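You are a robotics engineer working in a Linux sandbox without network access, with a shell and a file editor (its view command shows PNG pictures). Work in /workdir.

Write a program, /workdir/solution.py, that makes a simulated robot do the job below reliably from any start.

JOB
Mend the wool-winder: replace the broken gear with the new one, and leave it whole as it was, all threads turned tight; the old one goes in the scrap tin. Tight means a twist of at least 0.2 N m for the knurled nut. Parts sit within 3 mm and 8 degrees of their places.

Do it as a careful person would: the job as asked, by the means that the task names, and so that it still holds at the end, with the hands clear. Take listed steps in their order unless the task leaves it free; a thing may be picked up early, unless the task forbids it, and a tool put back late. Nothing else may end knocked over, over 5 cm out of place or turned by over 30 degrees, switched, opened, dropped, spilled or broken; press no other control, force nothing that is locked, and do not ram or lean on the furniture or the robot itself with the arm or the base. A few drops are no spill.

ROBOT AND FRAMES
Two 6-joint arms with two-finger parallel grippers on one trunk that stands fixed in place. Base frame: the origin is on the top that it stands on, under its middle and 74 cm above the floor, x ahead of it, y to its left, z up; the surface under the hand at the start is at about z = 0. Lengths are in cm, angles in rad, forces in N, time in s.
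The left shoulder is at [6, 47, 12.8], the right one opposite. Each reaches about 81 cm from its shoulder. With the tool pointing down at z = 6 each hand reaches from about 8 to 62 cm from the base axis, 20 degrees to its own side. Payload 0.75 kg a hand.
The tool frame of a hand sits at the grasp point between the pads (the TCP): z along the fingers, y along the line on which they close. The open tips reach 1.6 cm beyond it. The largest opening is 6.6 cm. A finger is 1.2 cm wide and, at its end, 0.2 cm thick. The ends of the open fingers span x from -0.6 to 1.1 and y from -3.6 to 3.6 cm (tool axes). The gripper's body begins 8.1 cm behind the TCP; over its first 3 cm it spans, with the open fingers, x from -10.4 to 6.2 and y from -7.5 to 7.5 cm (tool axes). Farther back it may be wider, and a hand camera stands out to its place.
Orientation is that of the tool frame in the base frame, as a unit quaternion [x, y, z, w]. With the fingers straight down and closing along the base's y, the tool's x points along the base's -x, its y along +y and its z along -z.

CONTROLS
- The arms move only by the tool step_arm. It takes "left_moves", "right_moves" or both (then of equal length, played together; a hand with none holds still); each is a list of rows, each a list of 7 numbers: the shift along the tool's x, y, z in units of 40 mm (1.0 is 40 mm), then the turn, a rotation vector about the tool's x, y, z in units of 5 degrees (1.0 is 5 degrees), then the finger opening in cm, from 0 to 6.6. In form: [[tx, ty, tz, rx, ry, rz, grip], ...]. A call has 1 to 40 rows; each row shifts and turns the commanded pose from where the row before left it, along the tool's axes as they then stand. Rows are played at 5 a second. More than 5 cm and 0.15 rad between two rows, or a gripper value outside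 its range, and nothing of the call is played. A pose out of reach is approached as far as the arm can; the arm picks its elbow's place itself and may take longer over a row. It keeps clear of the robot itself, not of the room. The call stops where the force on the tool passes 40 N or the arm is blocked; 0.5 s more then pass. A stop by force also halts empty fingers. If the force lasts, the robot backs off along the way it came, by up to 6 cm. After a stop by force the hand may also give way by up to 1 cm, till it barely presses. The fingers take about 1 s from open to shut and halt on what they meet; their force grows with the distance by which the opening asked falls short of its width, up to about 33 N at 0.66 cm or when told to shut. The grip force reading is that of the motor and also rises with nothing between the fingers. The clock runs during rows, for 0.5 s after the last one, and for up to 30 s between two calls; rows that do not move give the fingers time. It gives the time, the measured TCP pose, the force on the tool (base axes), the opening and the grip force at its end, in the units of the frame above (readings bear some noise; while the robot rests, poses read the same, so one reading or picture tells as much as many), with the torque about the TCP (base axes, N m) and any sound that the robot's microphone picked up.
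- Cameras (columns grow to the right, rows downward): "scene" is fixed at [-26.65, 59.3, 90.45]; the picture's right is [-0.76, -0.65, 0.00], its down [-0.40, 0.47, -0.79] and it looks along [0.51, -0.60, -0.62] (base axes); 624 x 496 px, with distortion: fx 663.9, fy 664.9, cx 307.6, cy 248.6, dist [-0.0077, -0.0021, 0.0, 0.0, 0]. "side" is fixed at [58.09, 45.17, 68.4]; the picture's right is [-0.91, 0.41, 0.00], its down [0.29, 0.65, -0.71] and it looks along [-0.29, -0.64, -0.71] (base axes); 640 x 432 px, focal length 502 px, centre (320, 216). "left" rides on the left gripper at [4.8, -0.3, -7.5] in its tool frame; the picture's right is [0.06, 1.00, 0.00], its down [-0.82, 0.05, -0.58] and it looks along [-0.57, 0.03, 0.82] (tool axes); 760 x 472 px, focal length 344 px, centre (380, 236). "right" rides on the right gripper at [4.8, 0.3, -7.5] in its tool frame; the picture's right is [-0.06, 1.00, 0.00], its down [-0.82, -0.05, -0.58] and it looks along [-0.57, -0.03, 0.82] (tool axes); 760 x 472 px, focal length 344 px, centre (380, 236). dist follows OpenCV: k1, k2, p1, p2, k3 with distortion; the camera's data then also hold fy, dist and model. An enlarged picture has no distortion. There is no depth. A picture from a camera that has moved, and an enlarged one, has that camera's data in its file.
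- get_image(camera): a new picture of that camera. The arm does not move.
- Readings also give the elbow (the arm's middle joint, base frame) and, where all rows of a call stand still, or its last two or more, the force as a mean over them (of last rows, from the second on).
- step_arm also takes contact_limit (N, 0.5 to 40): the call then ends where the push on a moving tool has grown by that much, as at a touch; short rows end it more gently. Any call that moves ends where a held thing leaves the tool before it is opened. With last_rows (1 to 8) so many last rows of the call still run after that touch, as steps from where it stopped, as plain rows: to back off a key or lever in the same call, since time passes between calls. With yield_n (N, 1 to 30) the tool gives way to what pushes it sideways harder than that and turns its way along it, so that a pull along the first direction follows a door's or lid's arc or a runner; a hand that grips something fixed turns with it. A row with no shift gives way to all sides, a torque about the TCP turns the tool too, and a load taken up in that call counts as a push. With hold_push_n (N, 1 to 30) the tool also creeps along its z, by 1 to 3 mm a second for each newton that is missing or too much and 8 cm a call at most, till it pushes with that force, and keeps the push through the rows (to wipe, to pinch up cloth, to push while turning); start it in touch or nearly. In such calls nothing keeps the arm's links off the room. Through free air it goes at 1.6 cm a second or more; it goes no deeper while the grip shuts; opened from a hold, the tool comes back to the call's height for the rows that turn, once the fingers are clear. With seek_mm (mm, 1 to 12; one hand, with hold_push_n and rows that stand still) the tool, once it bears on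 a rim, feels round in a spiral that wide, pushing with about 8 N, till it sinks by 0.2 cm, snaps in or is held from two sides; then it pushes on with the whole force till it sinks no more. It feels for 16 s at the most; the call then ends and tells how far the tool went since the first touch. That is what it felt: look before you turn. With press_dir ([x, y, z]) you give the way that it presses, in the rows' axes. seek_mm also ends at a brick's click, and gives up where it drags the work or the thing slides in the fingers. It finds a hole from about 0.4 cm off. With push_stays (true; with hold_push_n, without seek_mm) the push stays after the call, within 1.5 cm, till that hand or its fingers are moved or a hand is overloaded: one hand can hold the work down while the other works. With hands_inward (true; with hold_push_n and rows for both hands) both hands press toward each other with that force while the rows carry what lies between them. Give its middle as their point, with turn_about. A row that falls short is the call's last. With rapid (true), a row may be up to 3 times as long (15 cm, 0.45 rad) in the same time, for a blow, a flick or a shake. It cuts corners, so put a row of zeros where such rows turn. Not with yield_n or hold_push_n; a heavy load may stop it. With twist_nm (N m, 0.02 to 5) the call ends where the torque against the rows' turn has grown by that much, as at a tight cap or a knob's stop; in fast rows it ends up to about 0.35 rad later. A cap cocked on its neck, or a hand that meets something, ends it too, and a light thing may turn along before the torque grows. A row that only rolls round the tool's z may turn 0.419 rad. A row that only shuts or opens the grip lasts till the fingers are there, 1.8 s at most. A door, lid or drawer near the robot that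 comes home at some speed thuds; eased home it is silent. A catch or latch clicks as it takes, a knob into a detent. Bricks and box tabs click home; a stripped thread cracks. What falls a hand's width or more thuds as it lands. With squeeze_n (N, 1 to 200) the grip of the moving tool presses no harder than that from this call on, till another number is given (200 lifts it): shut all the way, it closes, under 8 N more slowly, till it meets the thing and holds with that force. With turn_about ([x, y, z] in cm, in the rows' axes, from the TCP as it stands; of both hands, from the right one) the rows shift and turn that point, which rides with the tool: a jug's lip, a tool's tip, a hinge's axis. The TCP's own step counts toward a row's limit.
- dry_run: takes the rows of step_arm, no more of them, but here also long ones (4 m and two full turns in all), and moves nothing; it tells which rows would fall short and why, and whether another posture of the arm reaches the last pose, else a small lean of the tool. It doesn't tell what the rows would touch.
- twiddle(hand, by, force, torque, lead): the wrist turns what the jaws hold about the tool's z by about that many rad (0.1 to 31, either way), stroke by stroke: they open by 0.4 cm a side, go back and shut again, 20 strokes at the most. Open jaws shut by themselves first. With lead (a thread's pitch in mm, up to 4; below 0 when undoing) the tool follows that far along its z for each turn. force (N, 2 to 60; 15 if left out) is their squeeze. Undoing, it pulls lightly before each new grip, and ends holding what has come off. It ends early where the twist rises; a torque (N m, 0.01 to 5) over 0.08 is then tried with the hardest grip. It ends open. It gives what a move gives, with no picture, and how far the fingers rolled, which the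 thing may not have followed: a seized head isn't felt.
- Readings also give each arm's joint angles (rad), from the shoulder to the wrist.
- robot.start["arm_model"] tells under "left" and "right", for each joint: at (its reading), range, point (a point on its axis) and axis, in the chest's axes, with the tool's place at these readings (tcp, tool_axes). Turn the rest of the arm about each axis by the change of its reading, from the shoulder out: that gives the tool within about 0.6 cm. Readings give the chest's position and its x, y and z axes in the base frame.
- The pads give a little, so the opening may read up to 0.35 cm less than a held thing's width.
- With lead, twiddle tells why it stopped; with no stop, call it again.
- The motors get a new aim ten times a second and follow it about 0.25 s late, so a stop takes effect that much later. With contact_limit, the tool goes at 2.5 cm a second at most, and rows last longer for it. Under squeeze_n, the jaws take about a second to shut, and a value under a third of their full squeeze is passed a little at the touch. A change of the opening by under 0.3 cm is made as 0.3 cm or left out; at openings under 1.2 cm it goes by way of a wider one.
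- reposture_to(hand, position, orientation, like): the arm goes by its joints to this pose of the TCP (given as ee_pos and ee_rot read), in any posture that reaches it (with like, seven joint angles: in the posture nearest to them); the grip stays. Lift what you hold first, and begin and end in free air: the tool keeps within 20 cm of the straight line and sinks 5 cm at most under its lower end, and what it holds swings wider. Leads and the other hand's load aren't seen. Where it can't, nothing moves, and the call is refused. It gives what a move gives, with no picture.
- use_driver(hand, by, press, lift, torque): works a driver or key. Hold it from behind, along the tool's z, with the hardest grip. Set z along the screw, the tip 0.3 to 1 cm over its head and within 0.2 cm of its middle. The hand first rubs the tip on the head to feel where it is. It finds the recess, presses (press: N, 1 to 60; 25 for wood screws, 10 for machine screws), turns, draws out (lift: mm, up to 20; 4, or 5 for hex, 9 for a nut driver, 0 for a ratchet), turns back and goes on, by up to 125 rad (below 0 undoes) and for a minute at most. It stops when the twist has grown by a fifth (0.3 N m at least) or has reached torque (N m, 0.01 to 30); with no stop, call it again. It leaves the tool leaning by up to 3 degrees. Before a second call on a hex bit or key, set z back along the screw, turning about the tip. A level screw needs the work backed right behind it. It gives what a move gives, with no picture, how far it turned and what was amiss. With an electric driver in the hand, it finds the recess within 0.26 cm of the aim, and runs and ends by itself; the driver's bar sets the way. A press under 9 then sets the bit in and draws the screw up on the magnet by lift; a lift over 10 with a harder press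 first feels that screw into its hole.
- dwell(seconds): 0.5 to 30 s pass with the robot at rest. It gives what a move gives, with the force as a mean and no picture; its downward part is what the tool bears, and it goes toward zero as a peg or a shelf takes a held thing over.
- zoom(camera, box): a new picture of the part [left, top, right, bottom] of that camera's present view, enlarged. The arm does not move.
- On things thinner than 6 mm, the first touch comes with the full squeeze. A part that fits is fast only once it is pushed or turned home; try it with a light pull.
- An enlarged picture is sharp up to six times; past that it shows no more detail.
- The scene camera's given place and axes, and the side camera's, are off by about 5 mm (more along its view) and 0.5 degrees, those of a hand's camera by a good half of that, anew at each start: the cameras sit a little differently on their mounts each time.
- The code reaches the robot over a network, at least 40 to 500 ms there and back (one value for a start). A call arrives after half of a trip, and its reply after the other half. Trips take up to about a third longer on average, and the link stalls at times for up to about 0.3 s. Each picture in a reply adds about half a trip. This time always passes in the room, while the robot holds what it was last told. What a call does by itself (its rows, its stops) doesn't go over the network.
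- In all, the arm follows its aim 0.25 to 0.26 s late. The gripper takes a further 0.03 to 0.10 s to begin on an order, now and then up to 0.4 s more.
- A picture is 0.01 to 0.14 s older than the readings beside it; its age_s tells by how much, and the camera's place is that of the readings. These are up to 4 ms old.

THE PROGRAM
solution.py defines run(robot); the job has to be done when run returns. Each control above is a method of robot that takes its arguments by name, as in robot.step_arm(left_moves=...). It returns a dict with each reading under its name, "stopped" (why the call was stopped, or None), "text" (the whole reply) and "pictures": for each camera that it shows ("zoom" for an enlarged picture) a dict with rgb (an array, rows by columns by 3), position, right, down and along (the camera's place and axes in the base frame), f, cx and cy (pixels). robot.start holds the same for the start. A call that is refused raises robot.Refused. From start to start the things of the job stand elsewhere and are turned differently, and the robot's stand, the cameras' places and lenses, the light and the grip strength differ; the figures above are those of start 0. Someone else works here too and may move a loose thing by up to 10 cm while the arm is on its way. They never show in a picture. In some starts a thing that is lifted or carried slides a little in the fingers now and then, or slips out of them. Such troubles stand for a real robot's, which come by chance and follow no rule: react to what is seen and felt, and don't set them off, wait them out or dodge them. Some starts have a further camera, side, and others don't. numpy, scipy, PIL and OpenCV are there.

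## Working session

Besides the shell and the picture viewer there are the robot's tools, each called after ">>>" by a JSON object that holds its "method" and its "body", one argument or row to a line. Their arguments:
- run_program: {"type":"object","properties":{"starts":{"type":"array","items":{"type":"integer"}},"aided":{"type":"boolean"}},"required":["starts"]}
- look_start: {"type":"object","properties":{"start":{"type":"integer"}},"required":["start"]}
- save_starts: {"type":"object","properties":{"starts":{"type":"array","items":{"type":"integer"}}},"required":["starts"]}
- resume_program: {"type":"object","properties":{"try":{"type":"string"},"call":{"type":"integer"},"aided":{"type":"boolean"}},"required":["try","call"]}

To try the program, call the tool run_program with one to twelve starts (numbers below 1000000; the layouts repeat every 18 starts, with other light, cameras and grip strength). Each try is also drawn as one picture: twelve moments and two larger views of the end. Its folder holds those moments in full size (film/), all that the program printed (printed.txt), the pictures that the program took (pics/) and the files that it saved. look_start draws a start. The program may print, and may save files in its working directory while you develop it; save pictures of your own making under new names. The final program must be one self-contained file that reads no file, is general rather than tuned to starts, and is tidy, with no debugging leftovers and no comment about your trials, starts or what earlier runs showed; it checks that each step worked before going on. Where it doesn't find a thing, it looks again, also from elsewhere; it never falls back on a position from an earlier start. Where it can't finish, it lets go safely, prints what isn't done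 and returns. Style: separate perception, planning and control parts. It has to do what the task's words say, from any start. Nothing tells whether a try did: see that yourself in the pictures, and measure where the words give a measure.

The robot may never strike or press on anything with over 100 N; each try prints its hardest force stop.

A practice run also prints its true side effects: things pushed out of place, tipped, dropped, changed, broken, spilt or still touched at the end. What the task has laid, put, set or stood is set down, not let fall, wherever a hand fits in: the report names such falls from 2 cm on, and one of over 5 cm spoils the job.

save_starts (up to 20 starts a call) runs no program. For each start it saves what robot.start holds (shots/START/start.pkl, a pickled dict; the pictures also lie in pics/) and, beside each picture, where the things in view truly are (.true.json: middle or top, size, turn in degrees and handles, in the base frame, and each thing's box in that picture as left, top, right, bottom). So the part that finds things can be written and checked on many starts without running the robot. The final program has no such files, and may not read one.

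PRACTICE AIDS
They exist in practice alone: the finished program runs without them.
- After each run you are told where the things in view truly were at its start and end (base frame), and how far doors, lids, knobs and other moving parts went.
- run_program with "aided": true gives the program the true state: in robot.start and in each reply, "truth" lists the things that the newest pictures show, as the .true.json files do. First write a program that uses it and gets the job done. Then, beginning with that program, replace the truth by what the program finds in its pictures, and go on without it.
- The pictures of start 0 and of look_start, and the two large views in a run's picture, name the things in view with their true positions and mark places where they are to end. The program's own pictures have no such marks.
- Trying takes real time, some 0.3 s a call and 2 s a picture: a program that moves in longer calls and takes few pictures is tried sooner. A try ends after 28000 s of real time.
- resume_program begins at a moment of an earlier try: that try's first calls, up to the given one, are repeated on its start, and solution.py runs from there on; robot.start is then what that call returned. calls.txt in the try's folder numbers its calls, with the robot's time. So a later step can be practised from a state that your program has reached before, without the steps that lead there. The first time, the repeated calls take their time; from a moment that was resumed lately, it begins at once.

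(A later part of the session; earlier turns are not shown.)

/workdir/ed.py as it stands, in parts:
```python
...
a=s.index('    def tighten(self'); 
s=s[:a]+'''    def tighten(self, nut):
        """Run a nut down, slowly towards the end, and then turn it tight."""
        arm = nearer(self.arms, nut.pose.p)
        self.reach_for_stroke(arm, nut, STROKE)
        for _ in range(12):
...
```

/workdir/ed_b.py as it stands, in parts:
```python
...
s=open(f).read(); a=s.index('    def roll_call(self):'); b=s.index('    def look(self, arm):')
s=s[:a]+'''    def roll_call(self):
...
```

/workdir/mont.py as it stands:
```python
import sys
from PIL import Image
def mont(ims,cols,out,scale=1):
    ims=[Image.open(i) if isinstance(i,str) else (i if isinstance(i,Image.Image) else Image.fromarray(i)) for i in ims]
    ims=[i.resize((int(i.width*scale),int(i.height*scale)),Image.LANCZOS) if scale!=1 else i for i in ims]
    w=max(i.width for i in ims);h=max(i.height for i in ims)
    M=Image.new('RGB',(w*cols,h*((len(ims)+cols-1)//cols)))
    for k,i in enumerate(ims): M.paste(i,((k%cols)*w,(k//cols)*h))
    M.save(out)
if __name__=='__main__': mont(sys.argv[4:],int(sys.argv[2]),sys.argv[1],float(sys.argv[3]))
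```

>>> {"method": "run_program", "body": {
  "starts": [232,233,234,235,236,237,239,240,241,242,243,244]
}}

```text
start 232: the program ran to its end; ended at 1275 s after 1062 calls; force stops 0; side effects: none; picture: runs/047_start232/film.png
truly, at the start (base frame, cm): winder base middle [35.1, -6.7, 3.5], turned -84.0 degrees; large gear middle [34.4, 0.3, 5.3], turned -84.0 degrees; small gear middle [35.4, -9.9, 5.3], turned -84.0 degrees; new gear middle [20.1, -27.9, 1.5], turned -136.0 degrees; bridge plate middle [35.1, -6.8, 4.6], turned -84.0 degrees; yarn guide middle [36.3, -19.0, 7.3], turned -84.0 degrees; winding cone middle [35.4, -9.9, 11.2], turned -84.0 degrees; knurled nut middle [33.9, 5.2, 5.6], turned -84.0 degrees; knurled nut middle [35.9, -14.8, 5.6], turned -84.0 degrees; push-on crank middle [34.2, 2.3, 8.5], turned -84.0 degrees; push-on turntable middle [35.4, -9.9, 8.7], turned -84.0 degrees; broken gear middle [35.0, -5.6, 3.3], turned -73.0 degrees; scrap tin top [46.7, 16.6, 1.3], turned -93.0 degrees; winder board middle [44.9, -5.8, 1.7], turned -93.0 degrees; winder leaflet middle [60.7, -6.8, 14.2], turned -93.0 degrees; scrap tin middle [46.7, 16.6, 2.3], turned -93.0 degrees
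truly, at the end (base frame, cm): winder base middle [34.8, -6.6, 3.5], turned -84.0 degrees; large gear middle [34.0, 0.5, 5.3], turned -84.0 degrees; small gear middle [35.1, -9.7, 5.3], turned -84.0 degrees; new gear middle [34.6, -5.5, 3.3], turned -95.0 degrees; bridge plate middle [34.7, -6.7, 4.6], turned -84.0 degrees; yarn guide middle [36.1, -18.8, 7.3], turned -84.0 degrees; winding cone middle [35.2, -9.8, 11.2], turned -99.0 degrees; knurled nut middle [33.4, 5.4, 5.6], turned -10.0 degrees; knurled nut middle [35.7, -14.6, 5.6], turned -27.0 degrees; push-on crank middle [33.8, 2.5, 8.5], turned -84.0 degrees; push-on turntable middle [35.1, -9.7, 8.7], turned 127.0 degrees; broken gear middle [46.6, 16.2, 1.9], turned -48.0 degrees; scrap tin top [46.7, 16.6, 1.3], turned -93.0 degrees; small t-shirt middle [31.1, 43.9, 3.2], its own corners (two of the hem, then the upper outer ends) [[23.2, 43.5, 0.1], [30.4, 44.3, 0.1], [36.0, 34.1, 0.1], [25.6, 51.6, 0.1]], the middle of its top edge [39.5, 41.7, 0.5], 20% lying open; salon towel middle [29.1, -62.4, 3.1], its own corners [[23.9, -51.5, 0.3], [31.6, -63.4, 0.3], [25.6, -72.9, 0.3], [33.1, -54.4, 1.2]], 18% lying open; scrap tin middle [46.7, 16.6, 2.3], turned -93.0 degrees
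Trouble: a thing is not where it was.
The crank's nut is tight, at 0.30 N m.
The guide's nut is tight, at 0.33 N m.
The winder is mended.

start 233: the program ran to its end; ended at 1335 s after 1095 calls; force stops 0; side effects: none; picture: runs/047_start233/film.png
truly, at the start (base frame, cm): winder base middle [29.6, -7.6, 3.5], turned -98.0 degrees; large gear middle [30.6, -0.6, 5.3], turned -98.0 degrees; small gear middle [29.2, -10.8, 5.3], turned -98.0 degrees; new gear middle [32.0, -28.1, 1.5], turned -145.0 degrees; bridge plate middle [29.6, -7.7, 4.6], turned -98.0 degrees; yarn guide middle [27.9, -19.8, 7.3], turned -98.0 degrees; winding cone middle [29.2, -10.8, 11.2], turned -98.0 degrees; knurled nut middle [31.3, 4.3, 5.6], turned -98.0 degrees; knurled nut middle [28.5, -15.6, 5.6], turned -98.0 degrees; push-on crank middle [30.9, 1.4, 8.5], turned -98.0 degrees; push-on turntable middle [29.2, -10.8, 8.7], turned -98.0 degrees; broken gear middle [29.9, -6.6, 3.3], turned -87.0 degrees; scrap tin top [46.5, 16.4, 1.3], turned -92.0 degrees; scrap tin middle [46.5, 16.4, 2.3], turned -92.0 degrees; winder board middle [45.4, -6.1, 1.7], turned -92.0 degrees; winder leaflet middle [61.3, -6.5, 14.2], turned -92.0 degrees
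truly, at the end (base frame, cm): winder base middle [29.2, -7.4, 3.5], turned -97.0 degrees; large gear middle [30.2, -0.3, 5.3], turned -98.0 degrees; small gear middle [28.8, -10.5, 5.3], turned -97.0 degrees; new gear middle [29.4, -6.4, 3.3], turned -108.0 degrees; bridge plate middle [29.3, -7.5, 4.6], turned -97.0 degrees; yarn guide middle [27.7, -19.6, 7.3], turned -99.0 degrees; winding cone middle [28.9, -10.5, 11.2], turned -85.0 degrees; knurled nut middle [30.8, 4.5, 5.6], turned -3.0 degrees; knurled nut middle [28.2, -15.4, 5.6], turned -51.0 degrees; push-on crank middle [30.5, 1.7, 8.5], turned -98.0 degrees; push-on turntable middle [28.8, -10.5, 8.7], turned 157.0 degrees; broken gear middle [46.7, 16.2, 1.9], turned -24.0 degrees; scrap tin top [46.6, 16.4, 1.3], turned -92.0 degrees; small t-shirt middle [31.1, 43.9, 3.2], its own corners (two of the hem, then the upper outer ends) [[23.2, 43.5, 0.1], [30.4, 44.3, 0.1], [36.0, 34.1, 0.1], [25.6, 51.6, 0.1]], the middle of its top edge [39.5, 41.7, 0.5], 20% lying open; salon towel middle [29.1, -62.4, 3.1], its own corners [[23.9, -51.5, 0.3], [31.6, -63.4, 0.3], [25.6, -72.9, 0.3], [33.1, -54.4, 1.2]], 18% lying open; scrap tin middle [46.6, 16.4, 2.3], turned -92.0 degrees
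Trouble: the turntable does not come off.
Trouble: a thing has been moved.
The crank's nut is tight, at 0.33 N m.
The guide's nut is tight, at 0.37 N m.
The winder is mended.

start 234: the program ran to its end; ended at 1411 s after 1045 calls; force stops 0; side effects: none; picture: runs/047_start234/film.png
truly, at the start (base frame, cm): winder base middle [34.2, -11.8, 3.5], turned -91.0 degrees; large gear middle [34.3, -4.7, 5.3], turned -91.0 degrees; small gear middle [34.1, -15.0, 5.3], turned -91.0 degrees; new gear middle [31.7, -32.5, 1.5], turned -31.0 degrees; bridge plate middle [34.2, -11.9, 4.6], turned -91.0 degrees; yarn guide middle [34.0, -24.1, 7.3], turned -91.0 degrees; winding cone middle [34.1, -15.0, 11.2], turned -91.0 degrees; knurled nut middle [34.3, 0.2, 5.6], turned -91.0 degrees; knurled nut middle [34.1, -19.9, 5.6], turned -91.0 degrees; push-on crank middle [34.3, -2.7, 8.5], turned -91.0 degrees; push-on turntable middle [34.1, -15.0, 8.7], turned -91.0 degrees; broken gear middle [34.3, -10.7, 3.3], turned -80.0 degrees; scrap tin top [42.6, 14.0, 1.3], turned -87.0 degrees; small t-shirt middle [31.1, 43.9, 3.2], its own corners (two of the hem, then the upper outer ends) [[23.2, 43.5, 0.1], [30.4, 44.3, 0.1], [36.0, 34.1, 0.1], [25.6, 51.6, 0.1]], the middle of its top edge [39.5, 41.7, 0.5], 20% lying open; folded t-shirt middle [59.9, 50.5, 3.7], turned -89.0 degrees; folded t-shirt middle [59.8, 49.6, 1.6], turned -91.0 degrees
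truly, at the end (base frame, cm): winder base middle [33.4, -11.6, 3.5], turned -91.0 degrees; large gear middle [33.6, -4.5, 5.3], turned -91.0 degrees; small gear middle [33.3, -14.8, 5.3], turned -91.0 degrees; new gear middle [33.5, -10.5, 3.3], turned 33.0 degrees; bridge plate middle [33.5, -11.7, 4.6], turned -91.0 degrees; yarn guide middle [33.1, -23.9, 7.3], turned -94.0 degrees; winding cone middle [33.3, -14.7, 11.2], turned -105.0 degrees; knurled nut middle [33.7, 0.4, 5.6], turned -48.0 degrees; knurled nut middle [33.2, -19.7, 5.6], turned -44.0 degrees; push-on crank middle [33.6, -2.5, 8.5], turned -91.0 degrees; push-on turntable middle [33.3, -14.8, 8.7], turned 59.0 degrees; broken gear middle [42.8, 13.9, 1.9], turned -87.0 degrees; scrap tin top [42.6, 14.0, 1.3], turned -87.0 degrees; small t-shirt middle [31.1, 43.9, 3.2], its own corners (two of the hem, then the upper outer ends) [[23.2, 43.5, 0.1], [30.4, 44.3, 0.1], [36.0, 34.1, 0.1], [25.6, 51.6, 0.1]], the middle of its top edge [39.5, 41.7, 0.5], 20% lying open; salon towel middle [29.1, -62.4, 3.1], its own corners [[23.9, -51.5, 0.3], [31.6, -63.4, 0.3], [25.6, -72.9, 0.3], [33.1, -54.4, 1.2]], 18% lying open; scrap tin middle [42.6, 14.0, 2.3], turned -87.0 degrees
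Trouble: a thing has been moved.
The crank's nut is tight, at 0.40 N m.
The guide's nut is tight, at 0.32 N m.
The winder is mended.

start 235: the program ran to its end; ended at 1292 s after 1195 calls; force stops 0; side effects: none; picture: runs/047_start235/film.png
truly, at the start (base frame, cm): winder base middle [29.1, -19.7, 3.5], turned -89.0 degrees; large gear middle [29.0, -12.6, 5.3], turned -89.0 degrees; small gear middle [29.1, -22.9, 5.3], turned -89.0 degrees; new gear middle [35.0, -40.2, 1.5], turned 16.0 degrees; bridge plate middle [29.1, -19.8, 4.6], turned -89.0 degrees; yarn guide middle [29.3, -32.0, 7.3], turned -89.0 degrees; winding cone middle [29.1, -22.9, 11.2], turned -89.0 degrees; knurled nut middle [28.9, -7.7, 5.6], turned -89.0 degrees; knurled nut middle [29.2, -27.8, 5.6], turned -89.0 degrees; push-on crank middle [29.0, -10.6, 8.5], turned -89.0 degrees; push-on turntable middle [29.1, -22.9, 8.7], turned -89.0 degrees; broken gear middle [29.2, -18.6, 3.3], turned -78.0 degrees; scrap tin top [42.9, 6.5, 1.3], turned -86.0 degrees; small t-shirt middle [31.1, 33.9, 3.2], its own corners (two of the hem, then the upper outer ends) [[23.2, 33.5, 0.1], [30.4, 34.3, 0.1], [36.0, 24.1, 0.1], [25.6, 41.6, 0.1]], the middle of its top edge [39.5, 31.7, 0.5], 20% lying open; folded t-shirt middle [59.9, 40.5, 3.7], turned -89.0 degrees; winder board middle [43.8, -16.0, 1.7], turned -86.0 degrees
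truly, at the end (base frame, cm): winder base middle [29.0, -19.7, 3.5], turned -89.0 degrees; large gear middle [28.8, -12.6, 5.3], turned -90.0 degrees; small gear middle [29.0, -22.9, 5.3], turned -89.0 degrees; new gear middle [28.9, -18.6, 3.3], turned 103.0 degrees; bridge plate middle [29.0, -19.9, 4.6], turned -89.0 degrees; yarn guide middle [29.3, -32.0, 7.3], turned -81.0 degrees; winding cone middle [29.0, -22.9, 11.2], turned -90.0 degrees; knurled nut middle [28.7, -7.7, 5.6], turned -13.0 degrees; knurled nut middle [29.1, -27.8, 5.6], turned -41.0 degrees; push-on crank middle [28.7, -10.6, 8.5], turned -88.0 degrees; push-on turntable middle [29.0, -22.9, 8.7], turned 90.0 degrees; broken gear middle [43.2, 4.9, 1.9], turned -108.0 degrees; scrap tin top [42.9, 6.5, 1.3], turned -86.0 degrees; small t-shirt middle [31.1, 33.9, 3.2], its own corners (two of the hem, then the upper outer ends) [[23.2, 33.5, 0.1], [30.4, 34.3, 0.1], [36.0, 24.1, 0.1], [25.6, 41.6, 0.1]], the middle of its top edge [39.5, 31.7, 0.5], 20% lying open; winder board middle [43.9, -16.0, 1.7], turned -86.0 degrees; folded t-shirt middle [59.9, 40.5, 3.7], turned -89.0 degrees
Trouble: the turntable has been moved.
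Trouble: a thing has been moved.
Trouble: a thing has been moved.
Trouble: stopped in row 1 (right hand): the held thing left the tool; the commanded pose is now the measured one.
The crank's nut is tight, at 0.35 N m.
The guide's nut is tight, at 0.35 N m.
Trouble: a thing has been moved.
The winder is mended.

start 236: the program ran to its end; ended at 1179 s after 1046 calls; force stops 0; side effects: none; picture: runs/047_start236/film.png
truly, at the start (base frame, cm): winder base middle [30.3, 1.9, 3.5], turned -99.0 degrees; large gear middle [31.4, 8.9, 5.3], turned -99.0 degrees; small gear middle [29.8, -1.2, 5.3], turned -99.0 degrees; new gear middle [40.0, -30.9, 1.5], turned -116.0 degrees; bridge plate middle [30.3, 1.8, 4.6], turned -99.0 degrees; yarn guide middle [28.3, -10.3, 7.3], turned -99.0 degrees; winding cone middle [29.8, -1.2, 11.2], turned -99.0 degrees; knurled nut middle [32.2, 13.7, 5.6], turned -99.0 degrees; knurled nut middle [29.0, -6.1, 5.6], turned -99.0 degrees; push-on crank middle [31.7, 10.9, 8.5], turned -99.0 degrees; push-on turntable middle [29.8, -1.2, 8.7], turned -99.0 degrees; broken gear middle [30.5, 2.9, 3.3], turned -88.0 degrees; scrap tin top [47.3, 12.5, 1.3], turned -90.0 degrees; winder board middle [46.8, -10.0, 1.7], turned -90.0 degrees; scrap tin middle [47.3, 12.5, 2.3], turned -90.0 degrees; winder leaflet middle [62.7, -10.0, 14.2], turned -90.0 degrees
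truly, at the end (base frame, cm): winder base middle [30.0, 1.7, 3.5], turned -100.0 degrees; large gear middle [31.2, 8.6, 5.3], turned -101.0 degrees; small gear middle [29.5, -1.5, 5.3], turned -103.0 degrees; new gear middle [30.2, 2.7, 3.3], turned -64.0 degrees; bridge plate middle [30.0, 1.5, 4.6], turned -100.0 degrees; yarn guide middle [27.9, -10.5, 7.3], turned -99.0 degrees; winding cone middle [29.5, -1.5, 11.2], turned -101.0 degrees; knurled nut middle [32.1, 13.5, 5.6], turned -22.0 degrees; knurled nut middle [28.6, -6.3, 5.6], turned -42.0 degrees; push-on crank middle [31.5, 10.6, 8.5], turned -99.0 degrees; push-on turntable middle [29.5, -1.5, 8.7], turned 85.0 degrees; broken gear middle [46.7, 13.0, 1.9], turned -22.0 degrees; scrap tin top [47.3, 12.5, 1.3], turned -90.0 degrees; small t-shirt middle [31.1, 43.9, 3.2], its own corners (two of the hem, then the upper outer ends) [[23.2, 43.5, 0.1], [30.4, 44.3, 0.1], [36.0, 34.1, 0.1], [25.6, 51.6, 0.1]], the middle of its top edge [39.5, 41.7, 0.5], 20% lying open; salon towel middle [29.1, -62.4, 3.1], its own corners [[23.9, -51.5, 0.3], [31.6, -63.4, 0.3], [25.6, -72.9, 0.3], [33.1, -54.4, 1.2]], 18% lying open; folded t-shirt middle [59.9, 50.5, 3.7], turned -89.0 degrees
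The crank's nut is tight, at 0.35 N m.
The guide's nut is tight, at 0.30 N m.
The winder is mended.

start 237: the program ran to its end; ended at 1371 s after 1238 calls; force stops 0; side effects: none; picture: runs/047_start237/film.png
truly, at the start (base frame, cm): winder base middle [26.2, 18.7, 3.5], turned -85.0 degrees; large gear middle [25.6, 25.7, 5.3], turned -85.0 degrees; small gear middle [26.4, 15.5, 5.3], turned -85.0 degrees; new gear middle [31.6, -12.0, 1.5], turned -142.0 degrees; bridge plate middle [26.2, 18.6, 4.6], turned -85.0 degrees; yarn guide middle [27.2, 6.4, 7.3], turned -85.0 degrees; winding cone middle [26.4, 15.5, 11.2], turned -85.0 degrees; knurled nut middle [25.2, 30.6, 5.6], turned -85.0 degrees; knurled nut middle [26.9, 10.6, 5.6], turned -85.0 degrees; push-on crank middle [25.4, 27.7, 8.5], turned -85.0 degrees; push-on turntable middle [26.4, 15.5, 8.7], turned -85.0 degrees; broken gear middle [26.2, 19.7, 3.3], turned -74.0 degrees; scrap tin top [41.3, 23.3, 1.3], turned -89.0 degrees; salon towel middle [29.1, -52.4, 3.1], its own corners [[24.0, -41.5, 0.3], [31.6, -53.4, 0.3], [25.6, -62.9, 0.3], [33.1, -44.4, 1.2]], 18% lying open; small t-shirt middle [31.1, 53.9, 3.2], its own corners (two of the hem, then the upper outer ends) [[23.2, 53.5, 0.1], [30.4, 54.3, 0.1], [36.0, 44.1, 0.1], [25.6, 61.6, 0.1]], the middle of its top edge [39.5, 51.7, 0.5], 20% lying open; scrap tin middle [41.3, 23.3, 2.3], turned -89.0 degrees
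truly, at the end (base frame, cm): winder base middle [25.3, 18.9, 3.5], turned -87.0 degrees; large gear middle [24.9, 26.0, 5.3], turned -86.0 degrees; small gear middle [25.5, 15.7, 5.3], turned -86.0 degrees; new gear middle [25.3, 19.9, 3.3], turned -165.0 degrees; bridge plate middle [25.3, 18.8, 4.6], turned -87.0 degrees; yarn guide middle [26.0, 6.6, 7.3], turned -90.0 degrees; winding cone middle [25.6, 15.7, 11.2], turned -87.0 degrees; knurled nut middle [24.6, 30.9, 5.6], turned -45.0 degrees; knurled nut middle [25.8, 10.8, 5.6], turned -102.0 degrees; push-on crank middle [24.7, 28.0, 8.5], turned -85.0 degrees; push-on turntable middle [25.5, 15.7, 8.7], turned 124.0 degrees; broken gear middle [41.3, 23.0, 1.9], turned -44.0 degrees; scrap tin top [41.1, 22.9, 1.3], turned -89.0 degrees; small t-shirt middle [31.1, 53.9, 3.2], its own corners (two of the hem, then the upper outer ends) [[23.2, 53.5, 0.1], [30.4, 54.3, 0.1], [36.0, 44.1, 0.1], [25.6, 61.6, 0.1]], the middle of its top edge [39.5, 51.7, 0.5], 20% lying open; salon towel middle [29.1, -52.4, 3.1], its own corners [[24.0, -41.5, 0.3], [31.6, -53.4, 0.3], [25.6, -62.9, 0.3], [33.1, -44.4, 1.2]], 18% lying open; scrap tin middle [41.1, 22.9, 2.3], turned -89.0 degrees
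Trouble: stopped in row 6 (left hand): the held thing left the tool; the commanded pose is now the measured one.
The crank's nut is tight, at 0.29 N m.
The guide's nut is tight, at 0.30 N m.
The winder is mended.

start 239: the program ran to its end; ended at 1424 s after 1113 calls; force stops 0; side effects: none; picture: runs/047_start239/film.png
truly, at the start (base frame, cm): winder base middle [34.0, -12.8, 3.5], turned -74.0 degrees; large gear middle [32.0, -6.0, 5.3], turned -74.0 degrees; small gear middle [34.9, -15.9, 5.3], turned -74.0 degrees; new gear middle [19.9, -17.4, 1.3], turned 121.0 degrees; bridge plate middle [34.1, -12.9, 4.6], turned -74.0 degrees; yarn guide middle [37.5, -24.6, 7.3], turned -74.0 degrees; winding cone middle [34.9, -15.9, 11.2], turned -74.0 degrees; knurled nut middle [30.6, -1.3, 5.6], turned -74.0 degrees; knurled nut middle [36.3, -20.6, 5.6], turned -74.0 degrees; push-on crank middle [31.5, -4.1, 8.5], turned -74.0 degrees; push-on turntable middle [34.9, -15.9, 8.7], turned -74.0 degrees; broken gear middle [33.8, -11.8, 3.3], turned -62.0 degrees; scrap tin top [47.3, 12.5, 1.3], turned -90.0 degrees; scrap tin middle [47.3, 12.5, 2.3], turned -90.0 degrees; winder board middle [46.8, -10.0, 1.7], turned -90.0 degrees; winder leaflet middle [62.7, -10.0, 14.2], turned -90.0 degrees
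truly, at the end (base frame, cm): winder base middle [32.8, -12.9, 3.5], turned -71.0 degrees; large gear middle [30.5, -6.2, 5.3], turned -71.0 degrees; small gear middle [33.8, -15.9, 5.3], turned -71.0 degrees; new gear middle [32.4, -11.9, 3.3], turned -127.0 degrees; bridge plate middle [32.9, -13.0, 4.6], turned -71.0 degrees; yarn guide middle [36.9, -24.4, 7.3], turned -59.0 degrees; winding cone middle [33.7, -15.9, 11.2], turned -73.0 degrees; knurled nut middle [28.8, -1.5, 5.6], turned -2.0 degrees; knurled nut middle [35.4, -20.5, 5.6], turned -51.0 degrees; push-on crank middle [29.8, -4.3, 8.5], turned -71.0 degrees; push-on turntable middle [33.8, -15.9, 8.7], turned 101.0 degrees; broken gear middle [47.5, 12.5, 1.9], turned -68.0 degrees; scrap tin top [47.3, 12.5, 1.3], turned -90.0 degrees; small t-shirt middle [31.1, 43.9, 3.2], its own corners (two of the hem, then the upper outer ends) [[23.2, 43.5, 0.1], [30.4, 44.3, 0.1], [36.0, 34.1, 0.1], [25.6, 51.6, 0.1]], the middle of its top edge [39.5, 41.7, 0.5], 20% lying open; salon towel middle [29.1, -62.4, 3.1], its own corners [[23.9, -51.5, 0.3], [31.6, -63.4, 0.3], [25.6, -72.9, 0.3], [33.1, -54.4, 1.2]], 18% lying open; folded t-shirt middle [59.9, 50.5, 3.7], turned -89.0 degrees
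Trouble: a thing has been moved.
The crank's nut is tight, at 0.32 N m.
The guide's nut is tight, at 0.38 N m.
The winder is mended.

start 240: the program ran to its end; ended at 1337 s after 1025 calls; force stops 0; side effects: none; picture: runs/047_start240/film.png
truly, at the start (base frame, cm): winder base middle [29.8, -4.1, 3.5], turned -96.0 degrees; large gear middle [30.6, 3.0, 5.3], turned -96.0 degrees; small gear middle [29.4, -7.2, 5.3], turned -96.0 degrees; new gear middle [31.5, -29.9, 1.5], turned -39.0 degrees; bridge plate middle [29.8, -4.2, 4.6], turned -96.0 degrees; yarn guide middle [28.4, -16.3, 7.3], turned -96.0 degrees; winding cone middle [29.4, -7.2, 11.2], turned -96.0 degrees; knurled nut middle [31.1, 7.9, 5.6], turned -96.0 degrees; knurled nut middle [28.9, -12.1, 5.6], turned -96.0 degrees; push-on crank middle [30.8, 5.0, 8.5], turned -96.0 degrees; push-on turntable middle [29.4, -7.2, 8.7], turned -96.0 degrees; broken gear middle [30.0, -3.0, 3.3], turned -85.0 degrees; scrap tin top [47.5, 5.6, 1.3], turned -91.0 degrees; winder board middle [46.5, -16.9, 1.7], turned -91.0 degrees; scrap tin middle [47.5, 5.6, 2.3], turned -91.0 degrees; winder leaflet middle [62.4, -17.2, 14.2], turned -91.0 degrees
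truly, at the end (base frame, cm): winder base middle [29.6, -3.9, 3.5], turned -96.0 degrees; large gear middle [30.4, 3.2, 5.3], turned -97.0 degrees; small gear middle [29.3, -7.1, 5.3], turned -97.0 degrees; new gear middle [29.7, -2.8, 3.3], turned -16.0 degrees; bridge plate middle [29.6, -3.9, 4.6], turned -96.0 degrees; yarn guide middle [28.3, -16.1, 7.3], turned -98.0 degrees; winding cone middle [29.4, -7.1, 11.2], turned -82.0 degrees; knurled nut middle [30.8, 8.1, 5.6], turned -40.0 degrees; knurled nut middle [28.7, -11.9, 5.6], turned -73.0 degrees; push-on crank middle [30.6, 5.1, 8.5], turned -96.0 degrees; push-on turntable middle [29.3, -7.1, 8.7], turned 84.0 degrees; broken gear middle [46.4, 6.8, 1.9], turned -21.0 degrees; scrap tin top [47.2, 5.9, 1.3], turned -89.0 degrees; small t-shirt middle [31.1, 33.9, 3.2], its own corners (two of the hem, then the upper outer ends) [[23.2, 33.5, 0.1], [30.4, 34.3, 0.1], [36.0, 24.1, 0.1], [25.6, 41.6, 0.1]], the middle of its top edge [39.5, 31.7, 0.5], 20% lying open; winder board middle [46.5, -16.9, 1.7], turned -91.0 degrees; folded t-shirt middle [59.9, 40.5, 3.7], turned -89.0 degrees
The crank's nut is tight, at 0.35 N m.
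The guide's nut is tight, at 0.37 N m.
The winder is mended.

start 241: the program ran to its end; ended at 1203 s after 1118 calls; force stops 0; side effects: none; picture: runs/047_start241/film.png
truly, at the start (base frame, cm): winder base middle [30.5, -12.4, 3.5], turned -94.0 degrees; large gear middle [31.0, -5.3, 5.3], turned -94.0 degrees; small gear middle [30.2, -15.5, 5.3], turned -94.0 degrees; new gear middle [42.4, -16.2, 1.5], turned -3.0 degrees; bridge plate middle [30.5, -12.5, 4.6], turned -94.0 degrees; yarn guide middle [29.5, -24.6, 7.3], turned -94.0 degrees; winding cone middle [30.2, -15.5, 11.2], turned -94.0 degrees; knurled nut middle [31.4, -0.4, 5.6], turned -94.0 degrees; knurled nut middle [29.8, -20.4, 5.6], turned -94.0 degrees; push-on crank middle [31.2, -3.3, 8.5], turned -94.0 degrees; push-on turntable middle [30.2, -15.5, 8.7], turned -94.0 degrees; broken gear middle [30.6, -11.3, 3.3], turned -83.0 degrees; scrap tin top [47.1, 10.1, 1.3], turned -91.0 degrees; scrap tin middle [47.1, 10.1, 2.3], turned -91.0 degrees; winder board middle [46.4, -12.4, 1.7], turned -91.0 degrees; winder leaflet middle [62.3, -12.6, 14.2], turned -91.0 degrees
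truly, at the end (base frame, cm): winder base middle [30.2, -12.4, 3.5], turned -95.0 degrees; large gear middle [30.8, -5.3, 5.3], turned -93.0 degrees; small gear middle [29.9, -15.6, 5.3], turned -98.0 degrees; new gear middle [30.3, -11.4, 3.3], turned 6.0 degrees; bridge plate middle [30.2, -12.5, 4.6], turned -95.0 degrees; yarn guide middle [29.2, -24.7, 7.3], turned -94.0 degrees; winding cone middle [30.0, -15.6, 11.2], turned -80.0 degrees; knurled nut middle [31.1, -0.4, 5.6], turned -45.0 degrees; knurled nut middle [29.5, -20.5, 5.6], turned -11.0 degrees; push-on crank middle [31.0, -3.3, 8.5], turned -95.0 degrees; push-on turntable middle [29.9, -15.6, 8.7], turned 83.0 degrees; broken gear middle [46.8, 10.3, 1.9], turned -68.0 degrees; scrap tin top [47.1, 10.1, 1.3], turned -91.0 degrees; small t-shirt middle [31.1, 38.9, 3.2], its own corners (two of the hem, then the upper outer ends) [[23.2, 38.5, 0.1], [30.4, 39.3, 0.1], [36.0, 29.1, 0.1], [25.6, 46.6, 0.1]], the middle of its top edge [39.5, 36.7, 0.5], 20% lying open; salon towel middle [29.1, -67.4, 3.1], its own corners [[23.9, -56.5, 0.3], [31.6, -68.4, 0.3], [25.6, -77.9, 0.3], [33.1, -59.4, 1.2]], 18% lying open; folded t-shirt middle [59.9, 45.5, 3.7], turned -89.0 degrees
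Trouble: a thing has been moved.
The crank's nut is tight, at 0.37 N m.
The guide's nut is tight, at 0.31 N m.
The winder is mended.

start 242: the program ran to its end; ended at 1341 s after 1005 calls; force stops 0; side effects: none; picture: runs/047_start242/film.png
truly, at the start (base frame, cm): winder base middle [29.7, 0.6, 3.5], turned -94.0 degrees; large gear middle [30.3, 7.7, 5.3], turned -94.0 degrees; small gear middle [29.5, -2.5, 5.3], turned -94.0 degrees; new gear middle [30.2, -23.1, 1.5], turned -163.0 degrees; bridge plate middle [29.7, 0.5, 4.6], turned -94.0 degrees; yarn guide middle [28.8, -11.6, 7.3], turned -94.0 degrees; winding cone middle [29.5, -2.5, 11.2], turned -94.0 degrees; knurled nut middle [30.6, 12.6, 5.6], turned -94.0 degrees; knurled nut middle [29.1, -7.4, 5.6], turned -94.0 degrees; push-on crank middle [30.4, 9.7, 8.5], turned -94.0 degrees; push-on turntable middle [29.5, -2.5, 8.7], turned -94.0 degrees; broken gear middle [29.9, 1.7, 3.3], turned -83.0 degrees; scrap tin top [47.1, 7.8, 1.3], turned -90.0 degrees; winder board middle [46.7, -14.7, 1.7], turned -90.0 degrees; scrap tin middle [47.1, 7.8, 2.3], turned -90.0 degrees; winder leaflet middle [62.6, -14.6, 14.2], turned -90.0 degrees
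truly, at the end (base frame, cm): winder base middle [29.2, 0.5, 3.5], turned -95.0 degrees; large gear middle [29.9, 7.6, 5.3], turned -96.0 degrees; small gear middle [29.0, -2.6, 5.3], turned -95.0 degrees; new gear middle [29.4, 1.6, 3.3], turned -128.0 degrees; bridge plate middle [29.3, 0.4, 4.6], turned -95.0 degrees; yarn guide middle [28.2, -11.7, 7.3], turned -94.0 degrees; winding cone middle [28.9, -2.7, 11.2], turned -80.0 degrees; knurled nut middle [30.3, 12.5, 5.6], turned -43.0 degrees; knurled nut middle [28.5, -7.5, 5.6], turned -46.0 degrees; push-on crank middle [30.1, 9.6, 8.5], turned -95.0 degrees; push-on turntable middle [29.0, -2.6, 8.7], turned 87.0 degrees; broken gear middle [47.2, 7.8, 1.9], turned -22.0 degrees; scrap tin top [47.2, 7.8, 1.3], turned -90.0 degrees; small t-shirt middle [31.1, 38.9, 3.2], its own corners (two of the hem, then the upper outer ends) [[23.2, 38.5, 0.1], [30.4, 39.3, 0.1], [36.0, 29.1, 0.1], [25.6, 46.6, 0.1]], the middle of its top edge [39.5, 36.7, 0.5], 20% lying open; salon towel middle [29.1, -67.4, 3.1], its own corners [[23.9, -56.5, 0.3], [31.6, -68.4, 0.3], [25.6, -77.9, 0.3], [33.1, -59.4, 1.2]], 18% lying open; folded t-shirt middle [59.9, 45.5, 3.7], turned -89.0 degrees
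The crank's nut is tight, at 0.34 N m.
The guide's nut is tight, at 0.35 N m.
The winder is mended.

start 243: the program ran to its end; ended at 1390 s after 986 calls; force stops 0; side effects: none; picture: runs/047_start243/film.png
truly, at the start (base frame, cm): winder base middle [29.4, -2.3, 3.5], turned -79.0 degrees; large gear middle [28.1, 4.7, 5.3], turned -79.0 degrees; small gear middle [30.0, -5.4, 5.3], turned -79.0 degrees; new gear middle [26.5, -22.9, 1.5], turned 27.0 degrees; bridge plate middle [29.4, -2.4, 4.6], turned -79.0 degrees; yarn guide middle [31.7, -14.4, 7.3], turned -79.0 degrees; winding cone middle [30.0, -5.4, 11.2], turned -79.0 degrees; knurled nut middle [27.2, 9.5, 5.6], turned -79.0 degrees; knurled nut middle [30.9, -10.3, 5.6], turned -79.0 degrees; push-on crank middle [27.7, 6.6, 8.5], turned -79.0 degrees; push-on turntable middle [30.0, -5.4, 8.7], turned -79.0 degrees; broken gear middle [29.3, -1.2, 3.3], turned -68.0 degrees; scrap tin top [46.3, 15.2, 1.3], turned -93.0 degrees; scrap tin middle [46.3, 15.2, 2.3], turned -93.0 degrees; winder board middle [44.7, -7.2, 1.7], turned -93.0 degrees; winder leaflet middle [60.6, -8.0, 14.2], turned -93.0 degrees
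truly, at the end (base frame, cm): winder base middle [29.1, -2.3, 3.5], turned -80.0 degrees; large gear middle [27.8, 4.6, 5.3], turned -80.0 degrees; small gear middle [29.6, -5.5, 5.3], turned -81.0 degrees; new gear middle [28.9, -1.3, 3.3], turned 89.0 degrees; bridge plate middle [29.1, -2.4, 4.6], turned -80.0 degrees; yarn guide middle [31.2, -14.4, 7.3], turned -80.0 degrees; winding cone middle [29.7, -5.5, 11.2], turned -79.0 degrees; knurled nut middle [26.9, 9.5, 5.6], turned -30.0 degrees; knurled nut middle [30.5, -10.3, 5.6], turned -21.0 degrees; push-on crank middle [27.5, 6.6, 8.5], turned -79.0 degrees; push-on turntable middle [29.6, -5.5, 8.7], turned 101.0 degrees; broken gear middle [46.2, 15.0, 1.9], turned -48.0 degrees; scrap tin top [46.3, 15.2, 1.3], turned -93.0 degrees; small t-shirt middle [31.1, 43.9, 3.2], its own corners (two of the hem, then the upper outer ends) [[23.2, 43.5, 0.1], [30.4, 44.3, 0.1], [36.0, 34.1, 0.1], [25.6, 51.6, 0.1]], the middle of its top edge [39.5, 41.7, 0.5], 20% lying open; salon towel middle [29.1, -62.4, 3.1], its own corners [[24.0, -51.5, 0.3], [31.6, -63.4, 0.3], [25.6, -72.9, 0.3], [33.1, -54.4, 1.2]], 18% lying open; scrap tin middle [46.3, 15.2, 2.3], turned -93.0 degrees
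The crank's nut is tight, at 0.35 N m.
The guide's nut is tight, at 0.36 N m.
The winder is mended.

start 244: the program ran to its end; ended at 1275 s after 1073 calls; force stops 0; side effects: none; picture: runs/047_start244/film.png
truly, at the start (base frame, cm): winder base middle [30.3, -0.5, 3.5], turned -95.0 degrees; large gear middle [30.9, 6.6, 5.3], turned -95.0 degrees; small gear middle [30.0, -3.6, 5.3], turned -95.0 degrees; new gear middle [33.2, -25.3, 1.5], turned 43.0 degrees; bridge plate middle [30.3, -0.6, 4.6], turned -95.0 degrees; yarn guide middle [29.2, -12.7, 7.3], turned -95.0 degrees; winding cone middle [30.0, -3.6, 11.2], turned -95.0 degrees; knurled nut middle [31.4, 11.5, 5.6], turned -95.0 degrees; knurled nut middle [29.6, -8.5, 5.6], turned -95.0 degrees; push-on crank middle [31.1, 8.6, 8.5], turned -95.0 degrees; push-on turntable middle [30.0, -3.6, 8.7], turned -95.0 degrees; broken gear middle [30.5, 0.6, 3.3], turned -84.0 degrees; scrap tin top [47.3, 7.5, 1.3], turned -90.0 degrees; winder board middle [46.8, -15.0, 1.7], turned -90.0 degrees; scrap tin middle [47.3, 7.5, 2.3], turned -90.0 degrees; winder leaflet middle [62.7, -15.0, 14.2], turned -90.0 degrees
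truly, at the end (base frame, cm): winder base middle [30.0, -0.4, 3.5], turned -95.0 degrees; large gear middle [30.6, 6.6, 5.3], turned -97.0 degrees; small gear middle [29.7, -3.6, 5.3], turned -97.0 degrees; new gear middle [30.1, 0.6, 3.3], turned 76.0 degrees; bridge plate middle [29.9, -0.6, 4.6], turned -95.0 degrees; yarn guide middle [28.9, -12.7, 7.3], turned -95.0 degrees; winding cone middle [29.7, -3.6, 11.2], turned -80.0 degrees; knurled nut middle [31.0, 11.5, 5.6], turned -25.0 degrees; knurled nut middle [29.3, -8.5, 5.6], turned -47.0 degrees; push-on crank middle [30.8, 8.6, 8.5], turned -95.0 degrees; push-on turntable middle [29.7, -3.6, 8.7], turned 86.0 degrees; broken gear middle [47.8, 7.1, 1.9], turned -23.0 degrees; scrap tin top [47.3, 7.5, 1.3], turned -90.0 degrees; small t-shirt middle [31.1, 38.9, 3.2], its own corners (two of the hem, then the upper outer ends) [[23.2, 38.5, 0.1], [30.4, 39.3, 0.1], [36.0, 29.1, 0.1], [25.6, 46.6, 0.1]], the middle of its top edge [39.5, 36.7, 0.5], 20% lying open; salon towel middle [29.1, -67.4, 3.1], its own corners [[23.9, -56.5, 0.3], [31.6, -68.4, 0.3], [25.6, -77.9, 0.3], [33.1, -59.4, 1.2]], 18% lying open; folded t-shirt middle [59.9, 45.5, 3.7], turned -89.0 degrees
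The crank's nut is tight, at 0.36 N m.
The guide's nut is tight, at 0.35 N m.
The winder is mended.
```

```bash
cd /workdir; cat > t18.py <<'E'
import numpy as np
# base, large, small, new, bridge, guide, cone, nutA, nutB, crank, turntable (true end xy)
U=np.array([0,-7.11,3.19,-1.06,.1,12.31,3.19,-12,8.11,-9.11,3.19])
D={220:"28.6 -11.9 29.7 -5.0 28.2 -15.1 28.8 -10.9 28.7 -12.1 26.9 -24.1 28.2 -15.1 30.4 -0.1 27.4 -19.9 30.0 -3.0 28.2 -15.1",
231:"22.9 -0.3 23.2 6.8 22.7 -3.5 23.0 0.8 22.9 -0.4 22.3 -12.6 22.8 -3.5 23.4 11.7 22.5 -8.4 23.3 8.8 22.7 -3.5",
232:"34.8 -6.6 34.0 0.5 35.1 -9.7 34.6 -5.5 34.7 -6.7 36.1 -18.8 35.2 -9.8 33.4 5.4 35.7 -14.6 33.8 2.5 35.1 -9.7",
233:"29.2 -7.4 30.2 -0.3 28.8 -10.5 29.4 -6.4 29.3 -7.5 27.7 -19.6 28.9 -10.5 30.8 4.5 28.2 -15.4 30.5 1.7 28.8 -10.5",
234:"33.4 -11.6 33.6 -4.5 33.3 -14.8 33.5 -10.5 33.5 -11.7 33.1 -23.9 33.3 -14.7 33.7 0.4 33.2 -19.7 33.6 -2.5 33.3 -14.8",
235:"29.0 -19.7 28.8 -12.6 29.0 -22.9 28.9 -18.6 29.0 -19.9 29.3 -32.0 29.0 -22.9 28.7 -7.7 29.1 -27.8 28.7 -10.6 29.0 -22.9",
236:"30.0 1.7 31.2 8.6 29.5 -1.5 30.2 2.7 30.0 1.5 27.9 -10.5 29.5 -1.5 32.1 13.5 28.6 -6.3 31.5 10.6 29.5 -1.5",
237:"25.3 18.9 24.9 26.0 25.5 15.7 25.3 19.9 25.3 18.8 26.0 6.6 25.6 15.7 24.6 30.9 25.8 10.8 24.7 28.0 25.5 15.7",
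239:"32.8 -12.9 30.5 -6.2 33.8 -15.9 32.4 -11.9 32.9 -13.0 36.9 -24.4 33.7 -15.9 28.8 -1.5 35.4 -20.5 29.8 -4.3 33.8 -15.9",
240:"29.6 -3.9 30.4 3.2 29.3 -7.1 29.7 -2.8 29.6 -3.9 28.3 -16.1 29.4 -7.1 30.8 8.1 28.7 -11.9 30.6 5.1 29.3 -7.1",
241:"30.2 -12.4 30.8 -5.3 29.9 -15.6 30.3 -11.4 30.2 -12.5 29.2 -24.7 30.0 -15.6 31.1 -0.4 29.5 -20.5 31.0 -3.3 29.9 -15.6",
242:"29.2 0.5 29.9 7.6 29.0 -2.6 29.4 1.6 29.3 0.4 28.2 -11.7 28.9 -2.7 30.3 12.5 28.5 -7.5 30.1 9.6 29.0 -2.6",
243:"29.1 -2.3 27.8 4.6 29.6 -5.5 28.9 -1.3 29.1 -2.4 31.2 -14.4 29.7 -5.5 26.9 9.5 30.5 -10.3 27.5 6.6 29.6 -5.5",
244:"30.0 -0.4 30.6 6.6 29.7 -3.6 30.1 0.6 29.9 -0.6 28.9 -12.7 29.7 -3.6 31.0 11.5 29.3 -8.5 30.8 8.6 29.7 -3.6"}
def worst(s):
    P=np.array(s.split(),float).reshape(-1,2); P-=P[0]; k=[1,2,7,8]; d=U[k]@P[k]; d/=np.linalg.norm(d)
    return 10*np.linalg.norm(P-np.outer(U,d),axis=1).max()
if __name__=='__main__': print({k:round(float(worst(s)),1) for k,s in D.items()})
E
python3 t18.py; python3 - <<'E'
import glob,os
from mont import mont
from PIL import Image,ImageDraw
ims=[]
for d in sorted(glob.glob('runs/04[67]_*')):
    f=sorted([x for x in os.listdir(d+'/pics') if x.endswith('png')],key=lambda s:int(s.split('_')[0]))
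    im=Image.open(d+'/pics/'+f[-1]).convert('RGB').crop((130,0,630,400)).resize((275,220))
    ImageDraw.Draw(im).text((4,4),d[-3:],fill=(255,255,0)); ims.append(im)
mont(ims,5,'/tmp/a.png')
E
```

```text
{220: 1.5, 231: 0.7, 232: 1.1, 233: 1.4, 234: 1.0, 235: 1.0, 236: 1.1, 237: 1.1, 239: 1.5, 240: 1.4, 241: 0.7, 242: 1.3, 243: 1.1, 244: 1.4}
```

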